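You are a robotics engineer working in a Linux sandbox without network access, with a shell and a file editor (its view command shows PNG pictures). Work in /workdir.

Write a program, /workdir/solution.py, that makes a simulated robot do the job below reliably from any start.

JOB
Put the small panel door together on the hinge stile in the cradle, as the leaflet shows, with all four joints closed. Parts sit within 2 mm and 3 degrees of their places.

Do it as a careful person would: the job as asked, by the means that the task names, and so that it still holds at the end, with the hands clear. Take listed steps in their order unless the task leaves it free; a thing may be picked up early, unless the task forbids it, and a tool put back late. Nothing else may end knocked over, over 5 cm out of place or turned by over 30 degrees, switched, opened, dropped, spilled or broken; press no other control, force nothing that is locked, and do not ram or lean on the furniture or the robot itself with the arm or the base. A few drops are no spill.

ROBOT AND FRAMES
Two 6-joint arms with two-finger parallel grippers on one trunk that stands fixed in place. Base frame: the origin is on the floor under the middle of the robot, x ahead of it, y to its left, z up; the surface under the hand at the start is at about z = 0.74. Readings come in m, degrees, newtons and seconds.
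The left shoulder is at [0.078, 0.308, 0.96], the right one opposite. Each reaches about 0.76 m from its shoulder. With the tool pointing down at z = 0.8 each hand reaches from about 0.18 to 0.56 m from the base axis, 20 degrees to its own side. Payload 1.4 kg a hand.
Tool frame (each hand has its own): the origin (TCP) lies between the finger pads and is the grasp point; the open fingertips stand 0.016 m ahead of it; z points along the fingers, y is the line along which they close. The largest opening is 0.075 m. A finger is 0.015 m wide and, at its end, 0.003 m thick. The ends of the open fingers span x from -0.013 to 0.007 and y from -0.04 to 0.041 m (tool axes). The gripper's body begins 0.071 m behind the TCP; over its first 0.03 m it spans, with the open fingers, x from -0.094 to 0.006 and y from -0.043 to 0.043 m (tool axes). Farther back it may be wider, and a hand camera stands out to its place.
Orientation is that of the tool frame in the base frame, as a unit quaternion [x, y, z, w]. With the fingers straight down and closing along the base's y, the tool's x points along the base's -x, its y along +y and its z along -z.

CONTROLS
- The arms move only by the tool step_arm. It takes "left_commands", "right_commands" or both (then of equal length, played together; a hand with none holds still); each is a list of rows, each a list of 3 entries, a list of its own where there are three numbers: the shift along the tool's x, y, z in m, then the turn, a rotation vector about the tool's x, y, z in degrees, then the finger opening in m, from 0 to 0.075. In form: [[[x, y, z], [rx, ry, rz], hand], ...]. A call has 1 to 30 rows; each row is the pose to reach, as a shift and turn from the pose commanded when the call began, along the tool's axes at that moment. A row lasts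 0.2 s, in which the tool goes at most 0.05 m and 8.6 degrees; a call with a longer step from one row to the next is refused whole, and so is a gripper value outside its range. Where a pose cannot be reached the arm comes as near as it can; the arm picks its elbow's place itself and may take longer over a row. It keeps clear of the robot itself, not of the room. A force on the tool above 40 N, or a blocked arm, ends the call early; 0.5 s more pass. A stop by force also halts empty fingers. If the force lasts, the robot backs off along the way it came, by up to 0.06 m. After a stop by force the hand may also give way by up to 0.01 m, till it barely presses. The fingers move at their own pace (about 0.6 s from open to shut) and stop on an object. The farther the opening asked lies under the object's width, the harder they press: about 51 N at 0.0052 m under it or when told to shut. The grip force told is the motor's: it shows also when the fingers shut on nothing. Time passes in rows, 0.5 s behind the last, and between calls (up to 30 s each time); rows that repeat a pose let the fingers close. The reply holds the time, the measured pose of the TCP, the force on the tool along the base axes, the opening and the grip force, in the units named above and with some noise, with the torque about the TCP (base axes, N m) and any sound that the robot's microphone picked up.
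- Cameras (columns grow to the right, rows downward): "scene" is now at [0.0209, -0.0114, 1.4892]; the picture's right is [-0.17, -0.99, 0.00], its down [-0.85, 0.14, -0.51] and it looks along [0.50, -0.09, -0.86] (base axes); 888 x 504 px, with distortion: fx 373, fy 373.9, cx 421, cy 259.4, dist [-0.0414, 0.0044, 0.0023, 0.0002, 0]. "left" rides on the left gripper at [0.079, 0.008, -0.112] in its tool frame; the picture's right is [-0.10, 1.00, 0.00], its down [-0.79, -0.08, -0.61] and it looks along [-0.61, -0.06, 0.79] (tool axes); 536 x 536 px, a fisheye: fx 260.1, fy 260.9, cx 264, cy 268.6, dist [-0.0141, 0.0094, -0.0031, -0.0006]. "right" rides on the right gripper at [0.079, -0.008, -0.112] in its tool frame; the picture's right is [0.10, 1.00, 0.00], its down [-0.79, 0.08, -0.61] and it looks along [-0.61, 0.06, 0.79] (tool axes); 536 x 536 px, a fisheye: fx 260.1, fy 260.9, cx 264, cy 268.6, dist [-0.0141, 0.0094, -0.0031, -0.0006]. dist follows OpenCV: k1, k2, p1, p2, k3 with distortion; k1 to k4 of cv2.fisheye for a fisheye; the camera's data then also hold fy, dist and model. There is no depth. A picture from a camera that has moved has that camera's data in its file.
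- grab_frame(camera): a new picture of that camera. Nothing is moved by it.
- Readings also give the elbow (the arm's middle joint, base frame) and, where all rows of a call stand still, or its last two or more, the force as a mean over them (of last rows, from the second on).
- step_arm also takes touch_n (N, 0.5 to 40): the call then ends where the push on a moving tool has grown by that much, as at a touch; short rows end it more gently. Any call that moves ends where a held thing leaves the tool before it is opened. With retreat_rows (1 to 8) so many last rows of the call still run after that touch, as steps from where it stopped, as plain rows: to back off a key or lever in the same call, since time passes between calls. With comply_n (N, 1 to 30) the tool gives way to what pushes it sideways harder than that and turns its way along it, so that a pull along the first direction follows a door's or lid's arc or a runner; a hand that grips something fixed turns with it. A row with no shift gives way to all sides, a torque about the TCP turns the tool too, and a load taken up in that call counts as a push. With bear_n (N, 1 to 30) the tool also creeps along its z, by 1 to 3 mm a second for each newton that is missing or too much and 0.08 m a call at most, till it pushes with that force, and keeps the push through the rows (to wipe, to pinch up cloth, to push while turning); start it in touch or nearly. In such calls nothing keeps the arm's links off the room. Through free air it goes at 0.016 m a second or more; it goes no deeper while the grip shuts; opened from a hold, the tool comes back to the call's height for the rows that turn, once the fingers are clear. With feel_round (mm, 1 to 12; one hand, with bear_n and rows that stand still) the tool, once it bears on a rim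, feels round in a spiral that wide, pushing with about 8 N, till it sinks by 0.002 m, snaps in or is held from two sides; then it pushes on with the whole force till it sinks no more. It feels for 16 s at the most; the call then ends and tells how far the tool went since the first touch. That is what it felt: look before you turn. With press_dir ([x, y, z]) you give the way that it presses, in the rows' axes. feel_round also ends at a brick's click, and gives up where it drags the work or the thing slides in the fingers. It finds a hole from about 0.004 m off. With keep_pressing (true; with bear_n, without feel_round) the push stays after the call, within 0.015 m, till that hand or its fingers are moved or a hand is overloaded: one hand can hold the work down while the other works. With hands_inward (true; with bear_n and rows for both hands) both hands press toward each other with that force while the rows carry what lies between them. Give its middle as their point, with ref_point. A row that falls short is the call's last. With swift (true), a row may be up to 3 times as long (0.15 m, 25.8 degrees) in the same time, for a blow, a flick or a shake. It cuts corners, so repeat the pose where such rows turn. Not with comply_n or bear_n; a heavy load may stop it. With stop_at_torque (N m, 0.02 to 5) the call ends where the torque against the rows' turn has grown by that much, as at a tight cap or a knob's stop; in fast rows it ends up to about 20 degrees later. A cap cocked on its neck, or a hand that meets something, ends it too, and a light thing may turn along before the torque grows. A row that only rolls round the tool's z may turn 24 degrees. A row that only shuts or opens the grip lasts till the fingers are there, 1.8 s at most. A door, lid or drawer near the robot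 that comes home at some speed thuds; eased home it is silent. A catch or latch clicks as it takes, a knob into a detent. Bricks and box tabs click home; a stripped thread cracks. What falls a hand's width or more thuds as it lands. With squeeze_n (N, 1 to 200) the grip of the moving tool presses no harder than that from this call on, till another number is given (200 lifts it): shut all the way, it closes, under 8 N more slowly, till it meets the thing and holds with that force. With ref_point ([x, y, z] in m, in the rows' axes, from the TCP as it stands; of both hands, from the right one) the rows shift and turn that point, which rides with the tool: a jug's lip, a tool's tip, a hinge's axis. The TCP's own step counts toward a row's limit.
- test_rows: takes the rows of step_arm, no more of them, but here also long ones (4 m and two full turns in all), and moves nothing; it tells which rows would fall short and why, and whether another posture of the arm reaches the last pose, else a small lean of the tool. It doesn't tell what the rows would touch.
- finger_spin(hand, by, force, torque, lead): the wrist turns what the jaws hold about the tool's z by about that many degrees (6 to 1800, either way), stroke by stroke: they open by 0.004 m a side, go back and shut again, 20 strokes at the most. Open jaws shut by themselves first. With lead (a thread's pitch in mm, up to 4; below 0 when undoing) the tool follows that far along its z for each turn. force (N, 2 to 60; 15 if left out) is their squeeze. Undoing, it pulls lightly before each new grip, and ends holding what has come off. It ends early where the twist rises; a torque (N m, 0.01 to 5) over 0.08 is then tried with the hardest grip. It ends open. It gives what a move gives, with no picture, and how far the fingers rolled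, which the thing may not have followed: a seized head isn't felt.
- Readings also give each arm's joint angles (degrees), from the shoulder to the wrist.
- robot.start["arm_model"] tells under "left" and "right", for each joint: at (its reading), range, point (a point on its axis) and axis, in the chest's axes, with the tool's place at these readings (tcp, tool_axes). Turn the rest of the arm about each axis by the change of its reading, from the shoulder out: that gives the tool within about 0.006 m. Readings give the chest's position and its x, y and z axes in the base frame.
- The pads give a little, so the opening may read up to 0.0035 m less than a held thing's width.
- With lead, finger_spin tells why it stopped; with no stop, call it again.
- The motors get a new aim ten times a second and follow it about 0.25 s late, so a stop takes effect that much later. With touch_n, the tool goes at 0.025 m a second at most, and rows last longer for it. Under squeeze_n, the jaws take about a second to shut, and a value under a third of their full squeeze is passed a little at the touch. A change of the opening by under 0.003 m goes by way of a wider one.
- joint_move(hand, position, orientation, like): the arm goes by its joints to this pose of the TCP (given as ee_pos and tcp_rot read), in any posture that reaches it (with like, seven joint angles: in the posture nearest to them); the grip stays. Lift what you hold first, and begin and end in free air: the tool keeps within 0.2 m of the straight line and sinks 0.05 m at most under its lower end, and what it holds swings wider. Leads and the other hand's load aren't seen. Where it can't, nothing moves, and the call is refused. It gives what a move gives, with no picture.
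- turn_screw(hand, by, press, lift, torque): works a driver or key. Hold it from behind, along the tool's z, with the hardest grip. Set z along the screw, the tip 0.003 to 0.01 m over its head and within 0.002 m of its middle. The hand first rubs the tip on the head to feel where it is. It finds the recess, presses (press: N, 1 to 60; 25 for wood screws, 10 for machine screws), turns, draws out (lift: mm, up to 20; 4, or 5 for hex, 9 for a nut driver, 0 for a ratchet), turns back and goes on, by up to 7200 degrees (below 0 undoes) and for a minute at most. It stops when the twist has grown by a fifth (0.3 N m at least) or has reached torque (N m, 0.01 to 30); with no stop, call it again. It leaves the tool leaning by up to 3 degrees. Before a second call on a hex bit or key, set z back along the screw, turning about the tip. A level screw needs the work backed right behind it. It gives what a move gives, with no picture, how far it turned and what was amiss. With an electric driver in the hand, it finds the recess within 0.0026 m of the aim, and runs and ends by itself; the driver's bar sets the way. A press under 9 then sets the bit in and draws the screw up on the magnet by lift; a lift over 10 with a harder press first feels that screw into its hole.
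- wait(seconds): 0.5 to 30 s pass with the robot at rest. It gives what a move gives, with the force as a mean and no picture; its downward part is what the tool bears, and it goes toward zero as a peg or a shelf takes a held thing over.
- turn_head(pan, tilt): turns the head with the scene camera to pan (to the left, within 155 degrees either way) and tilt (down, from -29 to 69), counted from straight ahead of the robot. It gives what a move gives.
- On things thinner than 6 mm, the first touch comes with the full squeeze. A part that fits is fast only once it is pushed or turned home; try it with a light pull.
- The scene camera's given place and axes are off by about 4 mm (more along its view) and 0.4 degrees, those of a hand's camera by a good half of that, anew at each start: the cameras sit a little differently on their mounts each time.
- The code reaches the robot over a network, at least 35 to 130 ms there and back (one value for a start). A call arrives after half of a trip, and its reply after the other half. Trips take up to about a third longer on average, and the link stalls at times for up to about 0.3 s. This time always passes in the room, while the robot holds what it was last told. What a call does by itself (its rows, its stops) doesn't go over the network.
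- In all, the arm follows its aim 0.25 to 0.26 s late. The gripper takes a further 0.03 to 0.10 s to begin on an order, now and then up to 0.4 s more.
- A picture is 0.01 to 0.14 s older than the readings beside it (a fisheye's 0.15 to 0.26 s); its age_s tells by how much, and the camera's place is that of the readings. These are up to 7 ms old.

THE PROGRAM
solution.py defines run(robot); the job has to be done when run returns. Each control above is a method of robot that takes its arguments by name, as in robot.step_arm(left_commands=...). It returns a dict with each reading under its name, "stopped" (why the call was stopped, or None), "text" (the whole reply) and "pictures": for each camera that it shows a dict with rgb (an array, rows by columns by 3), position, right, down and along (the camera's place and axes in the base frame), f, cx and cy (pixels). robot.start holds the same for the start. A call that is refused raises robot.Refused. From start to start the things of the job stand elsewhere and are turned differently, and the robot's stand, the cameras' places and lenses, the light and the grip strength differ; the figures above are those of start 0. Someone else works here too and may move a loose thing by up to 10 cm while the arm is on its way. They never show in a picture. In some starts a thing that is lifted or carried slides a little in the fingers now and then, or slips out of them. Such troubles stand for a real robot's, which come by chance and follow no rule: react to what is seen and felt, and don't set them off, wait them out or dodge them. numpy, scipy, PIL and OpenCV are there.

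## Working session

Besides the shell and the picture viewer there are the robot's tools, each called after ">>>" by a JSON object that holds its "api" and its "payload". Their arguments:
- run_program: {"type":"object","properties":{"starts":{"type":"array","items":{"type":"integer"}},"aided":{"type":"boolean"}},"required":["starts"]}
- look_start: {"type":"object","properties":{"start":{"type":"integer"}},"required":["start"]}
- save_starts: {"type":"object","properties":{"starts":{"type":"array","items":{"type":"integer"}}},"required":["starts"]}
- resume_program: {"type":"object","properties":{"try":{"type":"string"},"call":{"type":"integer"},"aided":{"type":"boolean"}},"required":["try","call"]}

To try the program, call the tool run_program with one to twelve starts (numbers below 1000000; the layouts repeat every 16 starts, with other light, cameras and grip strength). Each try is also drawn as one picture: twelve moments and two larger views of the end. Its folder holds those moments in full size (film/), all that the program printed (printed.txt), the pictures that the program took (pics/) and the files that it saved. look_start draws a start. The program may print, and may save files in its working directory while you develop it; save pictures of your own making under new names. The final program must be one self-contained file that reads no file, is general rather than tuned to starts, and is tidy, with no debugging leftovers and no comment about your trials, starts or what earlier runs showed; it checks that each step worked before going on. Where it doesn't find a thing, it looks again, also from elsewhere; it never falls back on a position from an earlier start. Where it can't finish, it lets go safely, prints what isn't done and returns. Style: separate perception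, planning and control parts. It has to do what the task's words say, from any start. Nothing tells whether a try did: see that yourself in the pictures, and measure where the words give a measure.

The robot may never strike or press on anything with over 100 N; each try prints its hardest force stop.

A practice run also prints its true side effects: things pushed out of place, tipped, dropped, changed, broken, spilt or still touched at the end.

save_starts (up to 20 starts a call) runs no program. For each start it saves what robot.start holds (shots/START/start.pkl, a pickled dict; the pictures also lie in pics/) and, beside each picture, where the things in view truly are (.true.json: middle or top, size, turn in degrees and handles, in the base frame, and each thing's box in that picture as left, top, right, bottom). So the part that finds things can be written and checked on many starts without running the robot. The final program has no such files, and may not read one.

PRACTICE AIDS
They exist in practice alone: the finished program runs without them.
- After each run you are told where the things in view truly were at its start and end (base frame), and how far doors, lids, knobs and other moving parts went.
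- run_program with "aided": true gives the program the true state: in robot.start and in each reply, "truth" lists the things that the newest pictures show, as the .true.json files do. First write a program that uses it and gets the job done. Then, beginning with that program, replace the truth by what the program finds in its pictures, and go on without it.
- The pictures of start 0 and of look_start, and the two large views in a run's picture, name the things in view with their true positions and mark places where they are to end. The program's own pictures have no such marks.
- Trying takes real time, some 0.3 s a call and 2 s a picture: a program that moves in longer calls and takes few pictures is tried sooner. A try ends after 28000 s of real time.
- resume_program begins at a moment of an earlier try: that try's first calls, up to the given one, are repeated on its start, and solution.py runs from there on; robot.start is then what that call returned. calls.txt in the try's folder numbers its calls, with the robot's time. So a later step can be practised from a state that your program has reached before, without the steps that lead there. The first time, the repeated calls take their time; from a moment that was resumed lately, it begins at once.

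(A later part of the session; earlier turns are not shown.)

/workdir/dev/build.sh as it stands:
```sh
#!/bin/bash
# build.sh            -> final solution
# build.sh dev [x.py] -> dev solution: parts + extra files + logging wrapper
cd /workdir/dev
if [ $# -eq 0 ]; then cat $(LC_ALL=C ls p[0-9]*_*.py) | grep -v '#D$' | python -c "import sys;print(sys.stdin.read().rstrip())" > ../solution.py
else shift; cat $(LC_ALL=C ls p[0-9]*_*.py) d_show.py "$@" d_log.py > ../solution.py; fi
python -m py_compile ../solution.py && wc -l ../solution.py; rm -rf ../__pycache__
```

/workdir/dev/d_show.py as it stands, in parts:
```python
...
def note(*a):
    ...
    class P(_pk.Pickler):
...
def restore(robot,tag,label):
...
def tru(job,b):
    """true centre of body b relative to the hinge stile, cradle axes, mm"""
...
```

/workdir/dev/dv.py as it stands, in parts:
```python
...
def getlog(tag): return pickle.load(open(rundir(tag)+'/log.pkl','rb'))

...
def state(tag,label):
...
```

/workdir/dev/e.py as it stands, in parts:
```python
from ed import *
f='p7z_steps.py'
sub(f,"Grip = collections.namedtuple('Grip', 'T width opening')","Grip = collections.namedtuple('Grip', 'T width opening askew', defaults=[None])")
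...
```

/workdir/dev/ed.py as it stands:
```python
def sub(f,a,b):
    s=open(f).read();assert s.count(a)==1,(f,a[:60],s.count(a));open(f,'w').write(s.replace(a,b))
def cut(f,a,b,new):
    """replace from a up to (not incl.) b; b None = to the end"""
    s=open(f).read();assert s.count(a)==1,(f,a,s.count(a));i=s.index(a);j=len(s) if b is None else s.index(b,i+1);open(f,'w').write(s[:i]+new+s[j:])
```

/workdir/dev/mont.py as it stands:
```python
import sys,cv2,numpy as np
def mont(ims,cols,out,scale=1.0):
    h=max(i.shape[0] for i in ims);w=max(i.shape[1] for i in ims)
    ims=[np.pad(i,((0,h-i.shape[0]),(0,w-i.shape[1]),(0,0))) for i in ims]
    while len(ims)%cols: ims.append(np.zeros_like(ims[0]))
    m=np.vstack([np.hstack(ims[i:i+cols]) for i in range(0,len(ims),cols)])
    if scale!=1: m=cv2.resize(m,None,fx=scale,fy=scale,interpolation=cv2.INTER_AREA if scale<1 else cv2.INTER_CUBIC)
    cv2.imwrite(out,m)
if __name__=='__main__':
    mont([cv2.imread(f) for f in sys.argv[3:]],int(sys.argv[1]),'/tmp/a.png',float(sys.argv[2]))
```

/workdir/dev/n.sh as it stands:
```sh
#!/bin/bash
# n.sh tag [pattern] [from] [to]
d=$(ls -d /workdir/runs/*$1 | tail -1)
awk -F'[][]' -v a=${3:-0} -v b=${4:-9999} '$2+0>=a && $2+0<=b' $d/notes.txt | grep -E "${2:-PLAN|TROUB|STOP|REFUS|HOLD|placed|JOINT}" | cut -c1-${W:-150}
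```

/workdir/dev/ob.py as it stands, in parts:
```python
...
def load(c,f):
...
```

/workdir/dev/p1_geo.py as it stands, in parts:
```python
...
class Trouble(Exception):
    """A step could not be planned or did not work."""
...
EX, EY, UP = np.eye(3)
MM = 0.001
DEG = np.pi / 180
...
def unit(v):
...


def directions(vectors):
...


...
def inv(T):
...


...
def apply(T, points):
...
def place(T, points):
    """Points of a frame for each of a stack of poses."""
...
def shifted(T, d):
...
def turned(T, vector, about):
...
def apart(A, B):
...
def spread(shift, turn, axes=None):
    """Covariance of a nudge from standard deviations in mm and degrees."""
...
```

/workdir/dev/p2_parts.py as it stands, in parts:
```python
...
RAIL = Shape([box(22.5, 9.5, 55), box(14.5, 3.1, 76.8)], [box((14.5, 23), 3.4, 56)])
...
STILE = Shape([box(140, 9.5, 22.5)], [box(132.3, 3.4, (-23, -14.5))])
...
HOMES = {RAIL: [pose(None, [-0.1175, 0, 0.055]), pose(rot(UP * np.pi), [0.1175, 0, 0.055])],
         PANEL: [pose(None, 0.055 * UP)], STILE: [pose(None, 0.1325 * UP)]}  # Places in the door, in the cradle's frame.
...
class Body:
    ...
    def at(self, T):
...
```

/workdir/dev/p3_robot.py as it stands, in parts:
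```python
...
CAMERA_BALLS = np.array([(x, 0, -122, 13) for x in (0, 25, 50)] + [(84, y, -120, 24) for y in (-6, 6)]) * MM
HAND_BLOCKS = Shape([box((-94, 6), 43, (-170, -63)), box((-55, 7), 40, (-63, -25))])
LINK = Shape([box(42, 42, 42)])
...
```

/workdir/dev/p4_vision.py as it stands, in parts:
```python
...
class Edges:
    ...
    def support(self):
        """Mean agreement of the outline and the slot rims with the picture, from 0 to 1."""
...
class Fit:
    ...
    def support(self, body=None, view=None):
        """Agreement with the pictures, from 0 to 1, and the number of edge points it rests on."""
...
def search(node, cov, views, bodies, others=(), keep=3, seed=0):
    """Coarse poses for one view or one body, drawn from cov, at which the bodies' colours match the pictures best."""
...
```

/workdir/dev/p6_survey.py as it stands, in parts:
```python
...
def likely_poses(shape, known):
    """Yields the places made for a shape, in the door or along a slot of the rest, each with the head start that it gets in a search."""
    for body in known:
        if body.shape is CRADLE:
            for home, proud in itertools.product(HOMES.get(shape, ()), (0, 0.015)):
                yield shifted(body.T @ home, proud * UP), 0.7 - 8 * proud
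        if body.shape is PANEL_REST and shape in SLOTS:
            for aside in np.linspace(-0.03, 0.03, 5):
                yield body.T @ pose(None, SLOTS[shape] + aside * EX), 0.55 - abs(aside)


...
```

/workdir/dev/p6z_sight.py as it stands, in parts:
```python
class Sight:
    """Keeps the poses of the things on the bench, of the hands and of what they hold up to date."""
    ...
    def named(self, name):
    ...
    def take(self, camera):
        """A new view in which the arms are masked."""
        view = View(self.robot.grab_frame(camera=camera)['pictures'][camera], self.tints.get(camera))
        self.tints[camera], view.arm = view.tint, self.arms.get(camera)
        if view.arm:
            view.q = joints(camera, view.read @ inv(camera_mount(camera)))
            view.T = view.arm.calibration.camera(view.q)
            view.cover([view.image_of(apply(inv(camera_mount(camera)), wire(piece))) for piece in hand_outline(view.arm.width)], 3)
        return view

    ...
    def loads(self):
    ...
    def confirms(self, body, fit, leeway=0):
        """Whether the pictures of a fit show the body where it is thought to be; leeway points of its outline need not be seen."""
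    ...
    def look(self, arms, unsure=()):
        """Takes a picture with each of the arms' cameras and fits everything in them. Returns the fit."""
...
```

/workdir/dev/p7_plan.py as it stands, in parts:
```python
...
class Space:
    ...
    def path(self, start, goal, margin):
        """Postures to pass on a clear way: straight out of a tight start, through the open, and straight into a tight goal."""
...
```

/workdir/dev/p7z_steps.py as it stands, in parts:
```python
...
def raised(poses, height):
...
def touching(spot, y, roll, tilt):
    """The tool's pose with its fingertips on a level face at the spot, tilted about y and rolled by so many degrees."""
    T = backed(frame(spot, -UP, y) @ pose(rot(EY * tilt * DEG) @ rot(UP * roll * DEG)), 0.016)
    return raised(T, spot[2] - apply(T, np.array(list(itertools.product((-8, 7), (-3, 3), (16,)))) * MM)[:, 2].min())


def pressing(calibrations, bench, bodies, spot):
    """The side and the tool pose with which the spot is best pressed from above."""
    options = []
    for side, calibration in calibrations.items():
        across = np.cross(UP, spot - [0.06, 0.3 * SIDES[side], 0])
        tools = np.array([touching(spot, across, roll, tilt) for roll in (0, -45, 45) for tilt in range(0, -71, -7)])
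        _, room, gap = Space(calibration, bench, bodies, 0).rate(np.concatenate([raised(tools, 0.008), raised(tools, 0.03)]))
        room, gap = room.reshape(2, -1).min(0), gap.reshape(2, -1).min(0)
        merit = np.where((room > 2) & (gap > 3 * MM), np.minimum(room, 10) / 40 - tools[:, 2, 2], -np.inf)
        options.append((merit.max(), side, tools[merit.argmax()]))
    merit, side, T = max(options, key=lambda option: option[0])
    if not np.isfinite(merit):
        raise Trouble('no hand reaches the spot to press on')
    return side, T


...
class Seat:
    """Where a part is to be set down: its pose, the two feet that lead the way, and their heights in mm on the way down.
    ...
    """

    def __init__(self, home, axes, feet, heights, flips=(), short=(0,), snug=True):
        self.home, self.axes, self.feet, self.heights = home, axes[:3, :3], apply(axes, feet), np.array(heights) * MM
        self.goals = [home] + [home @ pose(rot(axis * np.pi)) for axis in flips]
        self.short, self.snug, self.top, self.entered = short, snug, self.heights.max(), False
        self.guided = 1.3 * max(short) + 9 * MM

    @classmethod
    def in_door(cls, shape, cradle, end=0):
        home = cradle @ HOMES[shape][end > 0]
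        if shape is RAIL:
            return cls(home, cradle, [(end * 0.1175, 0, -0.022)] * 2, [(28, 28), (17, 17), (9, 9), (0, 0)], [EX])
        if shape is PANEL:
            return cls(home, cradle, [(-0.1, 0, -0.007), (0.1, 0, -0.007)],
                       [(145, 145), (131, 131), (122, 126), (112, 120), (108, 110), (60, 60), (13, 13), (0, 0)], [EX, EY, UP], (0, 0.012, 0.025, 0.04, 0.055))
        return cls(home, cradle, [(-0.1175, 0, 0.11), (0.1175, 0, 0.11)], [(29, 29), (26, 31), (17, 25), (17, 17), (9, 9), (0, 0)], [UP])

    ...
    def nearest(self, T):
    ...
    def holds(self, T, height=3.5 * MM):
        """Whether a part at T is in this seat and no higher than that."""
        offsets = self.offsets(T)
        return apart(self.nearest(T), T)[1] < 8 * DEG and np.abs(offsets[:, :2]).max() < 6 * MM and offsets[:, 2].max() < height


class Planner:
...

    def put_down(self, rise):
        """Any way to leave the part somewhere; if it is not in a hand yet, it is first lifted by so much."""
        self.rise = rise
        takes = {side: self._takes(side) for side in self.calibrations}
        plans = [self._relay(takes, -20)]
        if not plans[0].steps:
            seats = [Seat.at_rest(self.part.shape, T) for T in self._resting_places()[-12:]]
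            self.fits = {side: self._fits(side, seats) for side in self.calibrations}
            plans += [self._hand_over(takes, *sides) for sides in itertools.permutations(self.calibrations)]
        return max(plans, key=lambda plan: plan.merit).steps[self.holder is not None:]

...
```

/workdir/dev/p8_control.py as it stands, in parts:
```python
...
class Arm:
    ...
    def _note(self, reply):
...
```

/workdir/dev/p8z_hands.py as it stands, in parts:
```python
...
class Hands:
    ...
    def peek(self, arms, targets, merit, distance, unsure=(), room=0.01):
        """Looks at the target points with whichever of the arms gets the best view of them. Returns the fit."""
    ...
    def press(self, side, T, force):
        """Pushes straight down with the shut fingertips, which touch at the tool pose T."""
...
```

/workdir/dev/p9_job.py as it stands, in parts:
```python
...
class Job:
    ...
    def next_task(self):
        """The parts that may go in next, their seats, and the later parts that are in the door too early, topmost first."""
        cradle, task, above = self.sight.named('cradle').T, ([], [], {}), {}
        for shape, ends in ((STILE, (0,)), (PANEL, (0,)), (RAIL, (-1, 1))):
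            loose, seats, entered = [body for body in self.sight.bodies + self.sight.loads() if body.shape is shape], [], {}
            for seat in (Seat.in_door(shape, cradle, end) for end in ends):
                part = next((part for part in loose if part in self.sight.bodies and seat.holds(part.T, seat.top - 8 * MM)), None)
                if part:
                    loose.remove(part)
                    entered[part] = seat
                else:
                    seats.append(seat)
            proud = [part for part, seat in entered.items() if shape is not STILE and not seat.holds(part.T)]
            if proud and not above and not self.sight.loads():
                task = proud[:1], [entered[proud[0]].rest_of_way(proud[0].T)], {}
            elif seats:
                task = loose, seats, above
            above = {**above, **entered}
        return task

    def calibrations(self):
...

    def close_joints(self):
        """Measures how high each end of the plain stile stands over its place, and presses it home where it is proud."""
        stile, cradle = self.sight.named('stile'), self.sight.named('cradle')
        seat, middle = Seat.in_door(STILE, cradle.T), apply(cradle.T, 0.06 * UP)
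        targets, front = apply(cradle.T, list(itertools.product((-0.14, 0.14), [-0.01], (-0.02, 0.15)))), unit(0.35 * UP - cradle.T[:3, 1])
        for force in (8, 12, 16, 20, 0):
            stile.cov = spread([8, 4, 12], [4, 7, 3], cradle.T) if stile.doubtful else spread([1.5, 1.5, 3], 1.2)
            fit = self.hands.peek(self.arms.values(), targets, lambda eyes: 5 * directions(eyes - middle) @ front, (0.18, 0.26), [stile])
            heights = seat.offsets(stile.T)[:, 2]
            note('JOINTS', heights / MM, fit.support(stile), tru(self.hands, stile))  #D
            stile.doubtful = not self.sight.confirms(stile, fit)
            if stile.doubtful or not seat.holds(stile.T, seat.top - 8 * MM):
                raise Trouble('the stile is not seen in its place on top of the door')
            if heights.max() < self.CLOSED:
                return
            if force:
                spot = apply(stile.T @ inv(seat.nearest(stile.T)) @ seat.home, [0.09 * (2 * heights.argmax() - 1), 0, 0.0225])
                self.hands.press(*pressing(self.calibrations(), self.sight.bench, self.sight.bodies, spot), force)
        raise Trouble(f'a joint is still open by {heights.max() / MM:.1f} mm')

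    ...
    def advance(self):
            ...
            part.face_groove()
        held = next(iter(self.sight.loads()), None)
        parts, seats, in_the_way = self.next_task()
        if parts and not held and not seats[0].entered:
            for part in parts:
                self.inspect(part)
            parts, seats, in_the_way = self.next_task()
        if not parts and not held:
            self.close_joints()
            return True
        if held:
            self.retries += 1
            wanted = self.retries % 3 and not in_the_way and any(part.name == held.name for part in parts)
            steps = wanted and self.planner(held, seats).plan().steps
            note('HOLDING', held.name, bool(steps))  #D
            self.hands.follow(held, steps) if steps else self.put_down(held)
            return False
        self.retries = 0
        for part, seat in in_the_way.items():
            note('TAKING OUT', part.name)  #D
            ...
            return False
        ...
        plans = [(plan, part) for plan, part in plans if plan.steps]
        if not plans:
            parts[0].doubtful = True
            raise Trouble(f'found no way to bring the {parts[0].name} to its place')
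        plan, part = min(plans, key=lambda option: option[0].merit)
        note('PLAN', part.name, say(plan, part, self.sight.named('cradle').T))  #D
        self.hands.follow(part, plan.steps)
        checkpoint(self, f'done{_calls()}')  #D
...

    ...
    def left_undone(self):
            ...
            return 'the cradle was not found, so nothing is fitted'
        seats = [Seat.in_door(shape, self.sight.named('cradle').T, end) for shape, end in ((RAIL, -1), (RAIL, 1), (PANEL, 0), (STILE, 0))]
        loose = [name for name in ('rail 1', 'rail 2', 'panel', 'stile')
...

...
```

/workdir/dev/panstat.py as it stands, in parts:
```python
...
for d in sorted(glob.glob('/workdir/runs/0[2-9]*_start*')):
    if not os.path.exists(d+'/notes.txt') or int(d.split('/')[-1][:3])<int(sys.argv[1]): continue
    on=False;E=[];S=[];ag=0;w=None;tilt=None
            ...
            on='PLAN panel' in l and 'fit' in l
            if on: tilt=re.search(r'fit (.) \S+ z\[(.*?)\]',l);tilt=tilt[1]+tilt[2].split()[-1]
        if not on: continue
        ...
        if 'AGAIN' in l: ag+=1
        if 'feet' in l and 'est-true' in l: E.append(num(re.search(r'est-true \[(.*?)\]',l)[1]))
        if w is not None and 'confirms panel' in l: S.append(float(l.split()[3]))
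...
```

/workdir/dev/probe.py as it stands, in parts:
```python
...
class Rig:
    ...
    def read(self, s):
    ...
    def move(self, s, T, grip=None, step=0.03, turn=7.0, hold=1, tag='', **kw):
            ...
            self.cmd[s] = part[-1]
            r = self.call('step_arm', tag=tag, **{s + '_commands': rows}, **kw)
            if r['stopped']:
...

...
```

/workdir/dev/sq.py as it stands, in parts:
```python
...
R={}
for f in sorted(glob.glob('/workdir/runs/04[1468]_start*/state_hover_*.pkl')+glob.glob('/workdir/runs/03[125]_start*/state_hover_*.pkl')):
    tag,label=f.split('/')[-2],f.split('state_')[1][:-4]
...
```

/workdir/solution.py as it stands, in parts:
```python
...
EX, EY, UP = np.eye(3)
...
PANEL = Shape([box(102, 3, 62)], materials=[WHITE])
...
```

```bash
cd /workdir/dev; python - <<'E'
import cv2,glob,numpy as np,os
a=[]
for n in (406,412,419,427):
    fs=sorted(glob.glob(f'/tmp/fit{n}_*.jpg'),key=os.path.getmtime)
    im=cv2.imread(fs[0])[0:560,320:660].copy();cv2.putText(im,str(n),(2,20),0,.7,(0,0,255),2);a.append(im)
cv2.imwrite('/tmp/a.jpg',np.hstack(a))
E
cat > bench.py <<'E'
# bench.py runglob parts -> observer replay of logged fits against truth
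from dv import *
import dv,re
dv.snap=lambda f:None;dv.note=lambda *a:None
if os.environ.get('OLD'): Sight._square_up=staticmethod(lambda l:None)
class R(dv._Dummy):
    def grab_frame(s,camera): return s.next[camera]
for d in sorted(sum([glob.glob('/workdir/runs/'+g) for g in sys.argv[2:]],[])):
    tag=d.split('/')[-1];L=getlog(tag);N=open(d+'/notes.txt').read().split('\n');out=tag.replace('_start',':')
    for lab in sys.argv[1].split(','):
        idx=[i for i,l in enumerate(N) if 'CHECKPOINT hover_'+lab in l]
        if not idx: continue
        r=R();job=restore(r,tag,'hover_'+lab);dv.JOB=job;a=next(x for x in job.arms.values() if x.load);E=[];O=[];D=0;t=time.process_time()
        for l in N[idx[-1]:]:
            if 'placed' in l or 'TROUBLE' in l: break
            if ' feet' not in l or 'est-true' not in l: continue
            c=int(l[1:l.index(']')]);r.next={};r.log=L[:c+1]
            for n,k,rep in L[c-1:c+1]:
                if n=='grab_frame': r.next[k['camera']]=rep
            last=next(rep for n,k,rep in L[c::-1] if n=='step_arm')
            for x in job.arms.values(): x._note(last)
            job.sight.look([job.arms[s] for s in r.next]);D+=a.load.doubtful
            m=re.search(r'\[(.*?)\]',tru(job,a.held))
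            if m: E.append(np.array(m[1].split(),float));O.append(np.array(re.search(r'est-true \[(.*?)\]',l)[1].split(),float))
        if E:
            f=lambda E:'/'.join(f'{v:.1f}' for v in np.abs(np.array(E)-np.median(E,0)).max(0))+f' y{np.median(E,0)[1]:.1f}'
            out+=f' | {lab}{a.side[0]} n{len(E)} old {f(O)} new {f(E)} D{D}'
    print(out,flush=True)
E
export OMP_NUM_THREADS=1; python bench.py r1,pl,se '048_start30*' > /tmp/o1 2>&1 & timeout 400 python bench.py r1,pl,se '048_start3[2-5]*' > /tmp/o2 2>&1; wait; cat /tmp/o1 /tmp/o2
```

```text
048:300 | r1l n11 old 0.9/0.4/0.7 y2.9 new 0.9/0.4/0.7 y2.9 D0 | pll n8 old 1.1/1.1/0.6 y2.5 new 1.2/1.2/0.5 y2.5 D0 | sel n8 old 0.6/1.7/2.5 y2.6 new 0.5/1.6/2.5 y2.5 D0
048:302 | r1l n5 old 1.2/0.5/0.5 y1.3 new 1.2/0.6/0.5 y1.1 D0 | plr n17 old 1.7/0.8/1.2 y2.4 new 1.8/0.9/1.2 y2.5 D0 | ser n6 old 1.2/0.5/0.7 y3.0 new 1.2/0.5/0.5 y2.8 D0
048:303 | r1l n3 old 0.4/0.2/0.9 y-0.1 new 0.4/0.2/0.8 y-0.3 D0 | plr n11 old 0.7/1.4/2.5 y1.5 new 1.0/1.5/2.4 y1.4 D0 | ser n6 old 0.3/0.6/0.7 y1.9 new 0.3/0.5/0.7 y1.8 D0
048:304 | r1l n6 old 0.9/0.7/0.9 y0.9 new 0.9/0.7/0.8 y0.9 D0 | plr n9 old 0.7/0.8/0.8 y0.3 new 0.7/1.1/0.7 y0.2 D0 | ser n9 old 1.0/0.7/1.0 y1.2 new 1.0/0.8/1.0 y0.8 D0
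048:308 | r1l n3 old 0.7/0.1/1.1 y2.9 new 0.7/0.0/1.2 y3.0 D0 | pll n8 old 1.7/0.6/0.6 y2.5 new 1.5/0.6/0.9 y2.5 D0 | ser n5 old 0.8/1.1/3.8 y2.5 new 0.8/1.3/3.9 y1.9 D0
048:324 | r1l n7 old 0.8/0.9/0.6 y1.6 new 0.8/0.9/0.6 y1.6 D0 | pll n6 old 0.7/1.5/0.4 y0.8 new 0.2/1.6/0.4 y1.0 D0 | ser n6 old 1.0/0.7/0.7 y1.2 new 1.0/0.6/0.6 y0.8 D0
048:330 | r1r n3 old 0.3/0.1/0.5 y0.5 new 0.3/0.1/0.4 y0.4 D0 | plr n10 old 1.1/0.7/0.9 y-0.3 new 1.1/0.7/0.8 y-0.3 D0 | ser n6 old 1.0/0.5/0.6 y-0.3 new 0.9/0.6/0.6 y-0.3 D0
048:340 | r1l n6 old 0.4/0.7/0.6 y1.2 new 0.3/0.7/0.6 y1.2 D0 | pll n15 old 1.0/1.4/1.1 y1.6 new 1.0/1.2/1.0 y1.4 D0 | ser n6 old 0.9/0.4/0.4 y1.9 new 1.0/0.8/0.6 y1.6 D0
048:356 | r1l n5 old 0.8/0.6/0.7 y3.3 new 0.8/0.6/0.7 y3.3 D0 | pll n7 old 0.9/0.7/1.4 y0.9 new 1.1/0.8/1.4 y1.0 D0 | ser n6 old 0.7/0.9/0.6 y2.5 new 0.9/0.7/0.5 y2.4 D0
```

View /tmp/a.jpg

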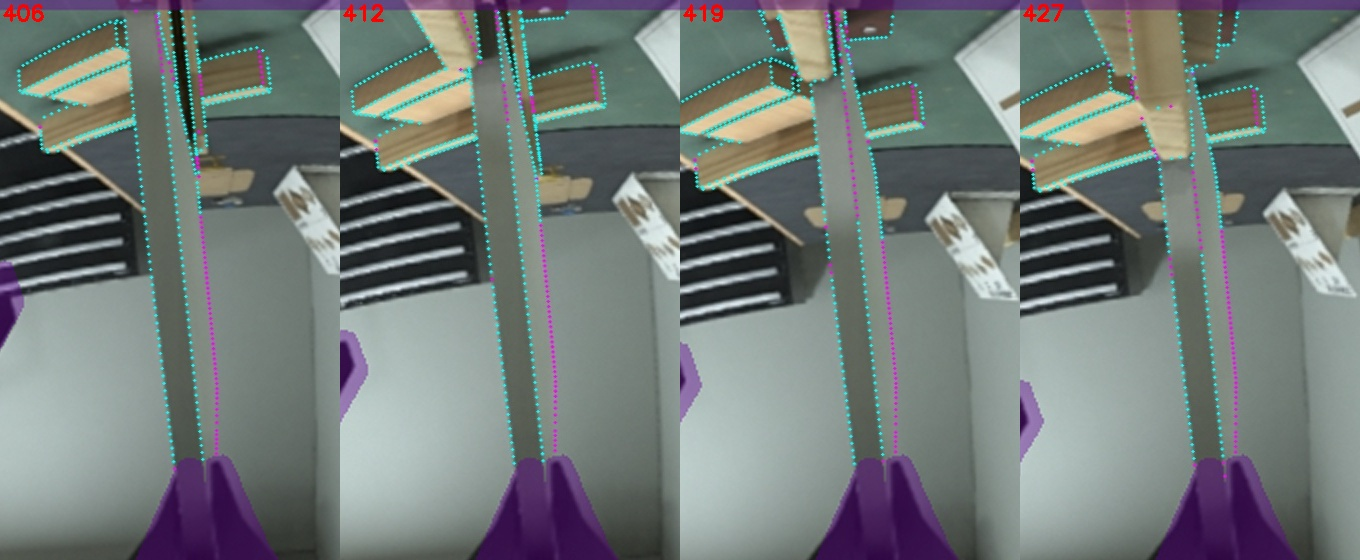

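```bash
cd /workdir/dev; python - <<'E'
from ed import *
sub('p6_survey.py','''                yield shifted(body.T @ home, proud * UP), 0.7 - 8 * proud
''','''                yield shifted(body.T @ home, proud * UP), 0.7 - 8 * proud
            for home, lean in itertools.product(HOMES[RAIL] * (shape is RAIL), (-20, -10, 15)):
                yield body.T @ home @ turned(np.eye(4), lean * DEG * EY, RAIL.blocks[0, 1] * [np.sign(lean), 0, -1]), 0.35
''')
sub('p7z_steps.py','''        return apart(self.nearest(T), T)[1] < 8 * DEG and np.abs(offsets[:, :2]).max() < 6 * MM and offsets[:, 2].max() < height
''','''        return apart(self.nearest(T), T)[1] < 6 * DEG and np.abs(offsets[:, :2]).max() < 6 * MM and offsets[:, 2].max() < height

    def has_caught(self, T):
        """Whether a part at T has its feet in this seat, even if it stands proud or leans."""
        offsets = self.offsets(T)
        return apart(self.nearest(T), T)[1] < 27 * DEG and (np.abs(offsets[:, :2]) < [12 * MM, 6 * MM]).all() and offsets[:, 2].max() < self.top - 8 * MM
''')
sub('p9_job.py','''seat.holds(part.T, seat.top - 8 * MM)), None)''','''seat.has_caught(part.T)), None)''')
sub('p9_job.py','''            if proud and not above and not self.sight.loads():''','''            if proud and not above and not any(load.shape is shape for load in self.sight.loads()):''')
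cut('p9_job.py','    def close_joints(self):','    def put_down(self','''    def push_home(self, part):
        """Measures how high each end of a part in the door stands over its place, and presses it down where it is proud."""
        cradle = self.sight.named('cradle').T
        seat, middle = Seat.in_door(part.shape, cradle, np.sign(apply(inv(cradle), part.T[:3, 3])[0])), apply(cradle, 0.06 * UP)
        targets, front = apply(cradle, list(itertools.product((-0.14, 0.14), [-0.01], (-0.02, 0.15)))), unit(0.35 * UP - cradle[:3, 1])
        for force in (8, 12, 16, 20, 0):
            part.cov = spread([8, 4, 12], [4, 7, 3], cradle) if part.doubtful else spread([1.5, 1.5, 3], 1.2)
            fit = self.hands.peek(self.arms.values(), targets, lambda eyes: 5 * directions(eyes - middle) @ front, (0.18, 0.26), [part])
            heights = seat.offsets(part.T)[:, 2]
            note('JOINTS', heights / MM, fit.support(part), tru(self.hands, part))  #D
            part.doubtful = not self.sight.confirms(part, fit)
            if part.doubtful or not seat.has_caught(part.T):
                raise Trouble(f'the {part.name} is not seen in its place in the door')
            if seat.holds(part.T) and (heights.max() < self.CLOSED or part.shape is not STILE):
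                return
            if force:
                top = part.shape.bounds[1] * [0.64 * np.sign(heights[1] - heights[0]), 0, 1]
                spot = apply(part.T @ inv(seat.nearest(part.T)) @ seat.home, top)
                self.hands.press(*pressing(self.calibrations(), self.sight.bench, self.sight.bodies, spot), force)
        raise Trouble(f'the {part.name} still stands proud by {heights.max() / MM:.1f} mm')

''')
sub('p9_job.py','''            self.close_joints()
''','''            self.push_home(self.sight.named('stile'))
''')
sub('p9_job.py','''        if not plans:
            parts[0].doubtful = True
            raise''','''        if not plans:
            parts[0].doubtful = True
            if seats[0].entered:
                self.push_home(parts[0])
                return False
            raise''')
sub('p7z_steps.py','''        tools = np.array([touching(spot, across, roll, tilt) for roll in (0, -45, 45) for tilt in range(0, -71, -7)])
''','''        tools = np.array([touching(spot, across, roll, tilt) for roll in (0, -45, 45) for tilt in range(0, -71, -7)])
''')
E
grep -n "def push_home" -B3 -A3 p9_job.py; grep -n "def put_down" -B4 p9_job.py; cat x_go.py; python - <<'E'
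from dv import *
for tilt in (0,-20,-45,-63):
    T=touching(np.zeros(3),EY,0,tilt);P=apply(T,np.array(list(itertools.product((-8,7),(-3,3),(16,))))*MM);print(tilt,T[:3,2],P[P[:,2].argmin()]/MM)
import dv
for tag in ('048_start300','048_start308','044_start296','048_start302'):
    job=state(tag,'hover_se');C=job.sight.named('cradle').T
    for x,z in ((-.065,.13),(.065,.13),(.065,.16),(-.1175,.14),(.1175,.14)):
        try: s,T=pressing(job.calibrations(),job.sight.bench,job.sight.bodies,apply(C,[x,0,z]));print(s[0],round(np.degrees(np.arccos(-T[2,2]))),end='; ')
        except Trouble: print('none',end='; ')
    print()
E
```

```text
109-        holder = next(((arm.side, Grip(inv(arm.load.T), arm.girth, 0)) for arm in self.arms.values() if arm.load), None)
110-        return Planner(self.calibrations(), self.sight.bench, self.sight.besides(part), part, seats, holder, self.hands.mishaps)
111-
112:    def push_home(self, part):
113-        """Measures how high each end of a part in the door stands over its place, and presses it down where it is proud."""
114-        cradle = self.sight.named('cradle').T
115-        seat, middle = Seat.in_door(part.shape, cradle, np.sign(apply(inv(cradle), part.T[:3, 3])[0])), apply(cradle, 0.06 * UP)
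129-                spot = apply(part.T @ inv(seat.nearest(part.T)) @ seat.home, top)
130-                self.hands.press(*pressing(self.calibrations(), self.sight.bench, self.sight.bodies, spot), force)
131-        raise Trouble(f'the {part.name} still stands proud by {heights.max() / MM:.1f} mm')
132-
133:    def put_down(self, part, rise=RISE):

def run(robot):
    J=restore(robot,'044_start292','done276')
    def stop(*a): raise SystemError('test stub: stopped at the take')
    Hands.take=lambda self,part,*a: stop() if part.name=='rail 1' else _take(self,part,*a)
    J.attempt()
_take=Hands.take
0 [ 0.  0. -1.] [ 8. -3.  0.]
-20 [ 0.34  0.   -0.94] [-6.58 -3.    0.  ]
-45 [ 0.71  0.   -0.71] [-4.95 -3.    0.  ]
-63 [ 0.89  0.   -0.45] [-3.18 -3.    0.  ]
l 42; r 35; r 35; l 35; r 28; 
l 35; r 28; r 28; l 28; r 21; 
l 56; r 35; r 42; l 56; r 28; 
l 21; l 28; l 28; l 21; r 21; 
```

```bash
cd /workdir/dev; python - <<'E'
from ed import *
sub('p3_robot.py','''HAND_BLOCKS =''','''FINGERTIPS = np.array(list(itertools.product((-8, 7), (-3, 3), (16,)))) * MM
HAND_BLOCKS =''')
sub('p7z_steps.py','''apply(T, np.array(list(itertools.product((-8, 7), (-3, 3), (16,)))) * MM)''','''apply(T, FINGERTIPS)''')
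sub('p7z_steps.py','''for tilt in range(0, -71, -7)])
''','''for tilt in range(0, -71, -7)])
        tools[:, :2, 3] += [spot[:2] - tips[tips[:, 2] < spot[2] + MM, :2].mean(0) for tips in place(tools, FINGERTIPS)]
''')
E
./build.sh dev; awk '$2>1255 && $2<1315' ../runs/050_start5028/calls.txt | tr '\n' ';'
```

```text
2850 ../solution.py
581 1260.8 s step_arm;582 1261.9 s step_arm;583 1264.9 s step_arm;584 1264.9 s grab_frame;585 1271.9 s step_arm;586 1272.9 s step_arm;587 1277.7 s step_arm;588 1280.6 s step_arm;589 1280.6 s grab_frame;590 1281.9 s joint_move;591 1283.7 s step_arm;592 1284.4 s joint_move;593 1286.2 s step_arm;594 1291.0 s step_arm;595 1291.0 s grab_frame;596 1297.1 s step_arm;597 1300.0 s step_arm;598 1300.0 s grab_frame;599 1301.5 s joint_move;600 1303.3 s step_arm;601 1304.0 s joint_move;602 1305.8 s step_arm;603 1311.4 s step_arm;604 1311.4 s grab_frame;605 1312.9 s joint_move;606 1314.6 s step_arm;
```

>>> {"api": "resume_program", "payload": {"try": "050_start5028", "call": 603, "aided": true}}

```text
start 5028: the program ran to its end; ended at 1653 s after 157 calls; force stops 0; side effects: none; picture: runs/051_start5028/film.png
truly, at the start (base frame, m): door rail middle [0.68, -0.057, 0.749], turned -164.0 degrees; door rail middle [0.556, 0.144, 0.749], turned -101.0 degrees; plywood panel middle [0.516, -0.326, 0.81], turned -14.0 degrees; plain stile middle [0.496, -0.403, 0.78], turned -14.0 degrees; rail rest middle [0.54, 0.23, 0.755], turned -90.0 degrees; panel rest middle [0.506, -0.364, 0.755], turned -14.0 degrees
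truly, at the end (base frame, m): door rail middle [0.55, -0.178, 0.852], turned 90.0 degrees; door rail middle [0.55, 0.057, 0.852], turned -90.0 degrees; plywood panel middle [0.55, -0.061, 0.851], turned -90.0 degrees; plain stile middle [0.55, -0.061, 0.929], turned 90.0 degrees; hinge stile middle [0.55, -0.061, 0.774], turned -90.0 degrees; panel rest middle [0.505, -0.364, 0.755], turned -14.0 degrees; rail rest middle [0.54, 0.23, 0.755], turned -90.0 degrees; leaflet middle [0.865, -0.062, 0.873], turned -97.0 degrees
Setback: the stile has slipped out of the left hand.
CRASH TypeError('list indices must be integers or slices, not numpy.bool') [('work', 2729), ('attempt', 2691), ('advance', 2648), ('push_home', 2609), ('in_door', 1564)]
calls 157 cpu 47
```

```bash
cd /workdir/dev; python - <<'E'
from ed import *
sub('p7z_steps.py','HOMES[shape][end > 0]','HOMES[shape][int(end > 0)]')
E
W=200 ./n.sh 051_start5028 'PLAN|TROUBLE|placed|discover rail|AGAIN|jiggled' | head -40
python - <<'E'
from dv import *
import dv
dv.tru=lambda *a:''
job=state('048_start300','hover_se');C=job.sight.named('cradle').T
class F:
    def support(s,*a): return 0
for a in job.arms.values():
    if a.load: job.sight.bodies.append(a.load.at(C@HOMES[STILE][0]));a.load=None
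job.hands.peek=lambda *a:F();job.sight.confirms=lambda *a:True
for name in ('stile','panel','rail 1','rail 2'):
    p=job.sight.named(name);T=p.T;p.T=turned(raised(T,.008),.03*C[:3,1],T[:3,3])
    def press(side,tool,force): print(' press',side,apply(inv(C),apply(tool,FINGERTIPS)).round(3).tolist(),force);p.T=T
    job.hands.press=press;print(name,[[getattr(x,'name',None) or x.entered for x in y] for y in job.next_task()]);job.push_home(p)
    if name!='rail 1': p.T=shifted(T,[.3,0,0])
E
```

```text
[6] discover rail rest ([1.0, 0.8, 61.0, 1.88], array([545.5, 226.3, 755.1]), array([ 0. , -0.1, 10. ]))
[6] discover rail 1 ([0.55, 0.55, 48.0, 1.71], array([ 560.1, -187.5,  851. ]), array([-0.1, -0.1, 10. ]))
[6] discover rail 2 ([0.68, 0.61, 53.0, 1.57], array([555.6,  73.7, 859. ]), array([3.1, 0.3, 9.5]))
[33] PLAN rail 2 -0.0 take l w19/47 at[-6  0  5] tilt71; lay [0.6 0. ]
[67] placed [-2.   0.5  0.8 -2.   0.5  0.8] est-true [-1.2 -0.4  0.8] tilt 180
[74] PLAN stile -1.1 take l w19/47 at[-72   0  20] tilt45; fit l x0.0 z[ 7  0 -7] short 0
[87] TROUBLE the stile has slipped out of the left hand
[96] PLAN stile -1.3 take l w19/47 at[-29   0  18] tilt60; fit l x0.0 z[ 9  0 -5] short 0
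[140]   jiggled 0 [1.1 0.5 1.1 1.1 0.4 2.4]
[148] placed [-0.1  1.4  0.5 -0.1  0.5  1.4] est-true [-0.2  1.   1.5] tilt 180
stile [[], [], []]Traceback (most recent call last):
  File "<stdin>", line 13, in <module>
  File "/workdir/dev/p9_job.py", line 115, in push_home
    seat, middle = Seat.in_door(part.shape, cradle, np.sign(apply(inv(cradle), part.T[:3, 3])[0])), apply(cradle, 0.06 * UP)
                   ~~~~~~~~~~~~^^^^^^^^^^^^^^^^^^^^^^^^^^^^^^^^^^^^^^^^^^^^^^^^^^^^^^^^^^^^^^^^^^^
  File "/workdir/dev/p7z_steps.py", line 135, in in_door
    home = cradle @ HOMES[shape][int(end > 0)]
                    ~~~~~~~~~~~~^^^^^^^^^^^^^^
IndexError: list index out of range
```

```bash
cd /workdir/dev; python - <<'E'
from ed import *
cut('p7z_steps.py','    def in_door(cls','    @classmethod\n    def at_rest','''    def in_door(cls, shape, cradle):
        """The seats that the door has for a shape."""
        homes = [cradle @ home for home in HOMES[shape]]
        if shape is RAIL:
            return [cls(home, cradle, [(x, 0, -0.022)] * 2, [(28, 28), (17, 17), (9, 9), (0, 0)], [EX]) for home, x in zip(homes, (-0.1175, 0.1175))]
        if shape is PANEL:
            heights = [(145, 145), (131, 131), (122, 126), (112, 120), (108, 110), (60, 60), (13, 13), (0, 0)]
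            return [cls(*homes, cradle, [(-0.1, 0, -0.007), (0.1, 0, -0.007)], heights, [EX, EY, UP], (0, 0.012, 0.025, 0.04, 0.055))]
        return [cls(*homes, cradle, [(-0.1175, 0, 0.11), (0.1175, 0, 0.11)], [(29, 29), (26, 31), (17, 25), (17, 17), (9, 9), (0, 0)], [UP])]

''')
sub('p9_job.py','''        for shape, ends in ((STILE, (0,)), (PANEL, (0,)), (RAIL, (-1, 1))):''','''        for shape in (STILE, PANEL, RAIL):''')
sub('p9_job.py','''(Seat.in_door(shape, cradle, end) for end in ends):''','''Seat.in_door(shape, cradle):''')
sub('p9_job.py','''        seat, middle = Seat.in_door(part.shape, cradle, np.sign(apply(inv(cradle), part.T[:3, 3])[0])), apply(cradle, 0.06 * UP)''',
'''        seat, middle = min(Seat.in_door(part.shape, cradle), key=lambda seat: apart(seat.home, part.T)[0]), apply(cradle, 0.06 * UP)''')
sub('p9_job.py','''        seats = [Seat.in_door(shape, self.sight.named('cradle').T, end) for shape, end in ((RAIL, -1), (RAIL, 1), (PANEL, 0), (STILE, 0))]''',
'''        seats = [seat for shape in HOMES for seat in Seat.in_door(shape, self.sight.named('cradle').T)]''')
E
grep -n in_door p[0-9]*_*.py | cut -c1-80
cat > pushtest.py <<'E'
from dv import *
import dv
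dv.tru=lambda *a:''
job=state('048_start300','hover_se');C=job.sight.named('cradle').T
class F:
    def support(s,*a): return 0
for a in job.arms.values():
    if a.load: job.sight.bodies.append(a.load.at(C@HOMES[STILE][0]));a.load=None
job.hands.peek=lambda *a:F();job.sight.confirms=lambda *a:True
for name in ('stile','panel','rail 1','rail 2'):
    p=job.sight.named(name);T=p.T;p.T=turned(raised(T,.008),.03*C[:3,1],T[:3,3])
    def press(side,tool,force): P=apply(inv(C),apply(tool,FINGERTIPS));print(' press',side,(P[np.argsort(P[:,2])[:2]]/MM).round().tolist(),force);p.T=T
    job.hands.press=press;print(name,[[getattr(x,'name',None) or x.entered for x in y] for y in job.next_task()],job.left_undone());job.push_home(p)
    if name!='rail 1': p.T=shifted(T,[.3,0,0])
E
python pushtest.py; ./build.sh; awk 'length>160{print FNR": "length}' ../solution.py
```

```text
p7z_steps.py:134:    def in_door(cls, shape, cradle):
p9_job.py:88:            for seat in Seat.in_door(shape, cradle):
p9_job.py:115:        seat, middle = min(Seat.in_door(part.shape, cradle), key=l
p9_job.py:225:        seats = [seat for shape in HOMES for seat in Seat.in_door(
stile [[], [], []] not in place: stile
[0] JOINTS [11.53  4.48] 0 
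 press left [[-89.0, 0.0, 166.0], [-91.0, 5.0, 169.0]] 8
[0] JOINTS [0. 0.] 0 
panel [['panel'], [True], []] not in place: panel, stile
[0] JOINTS [10.63  4.73] 0 
 press left [[-63.0, 1.0, 127.0], [-58.0, 1.0, 129.0]] 8
[0] JOINTS [-0.4 -0.3] 0 
rail 1 [['rail 1'], [True], []] not in place: rail 1, panel, stile
[0] JOINTS [8.39 8.39] 0 
 press right [[117.0, 1.0, 140.0], [123.0, 2.0, 140.0]] 8
[0] JOINTS [0.36 0.36] 0 
rail 2 [['rail 2'], [True], []] not in place: rail 2, panel, stile
[0] JOINTS [8.81 8.81] 0 
 press left [[-118.0, 2.0, 141.0], [-113.0, -0.0, 141.0]] 8
[0] JOINTS [0.78 0.78] 0 
2699 ../solution.py
```

```bash
cd /workdir/dev; mkdir -p bak/f5 && cp p[0-9]*_*.py ../solution.py bak/f5/
```

```text
(no output)
```

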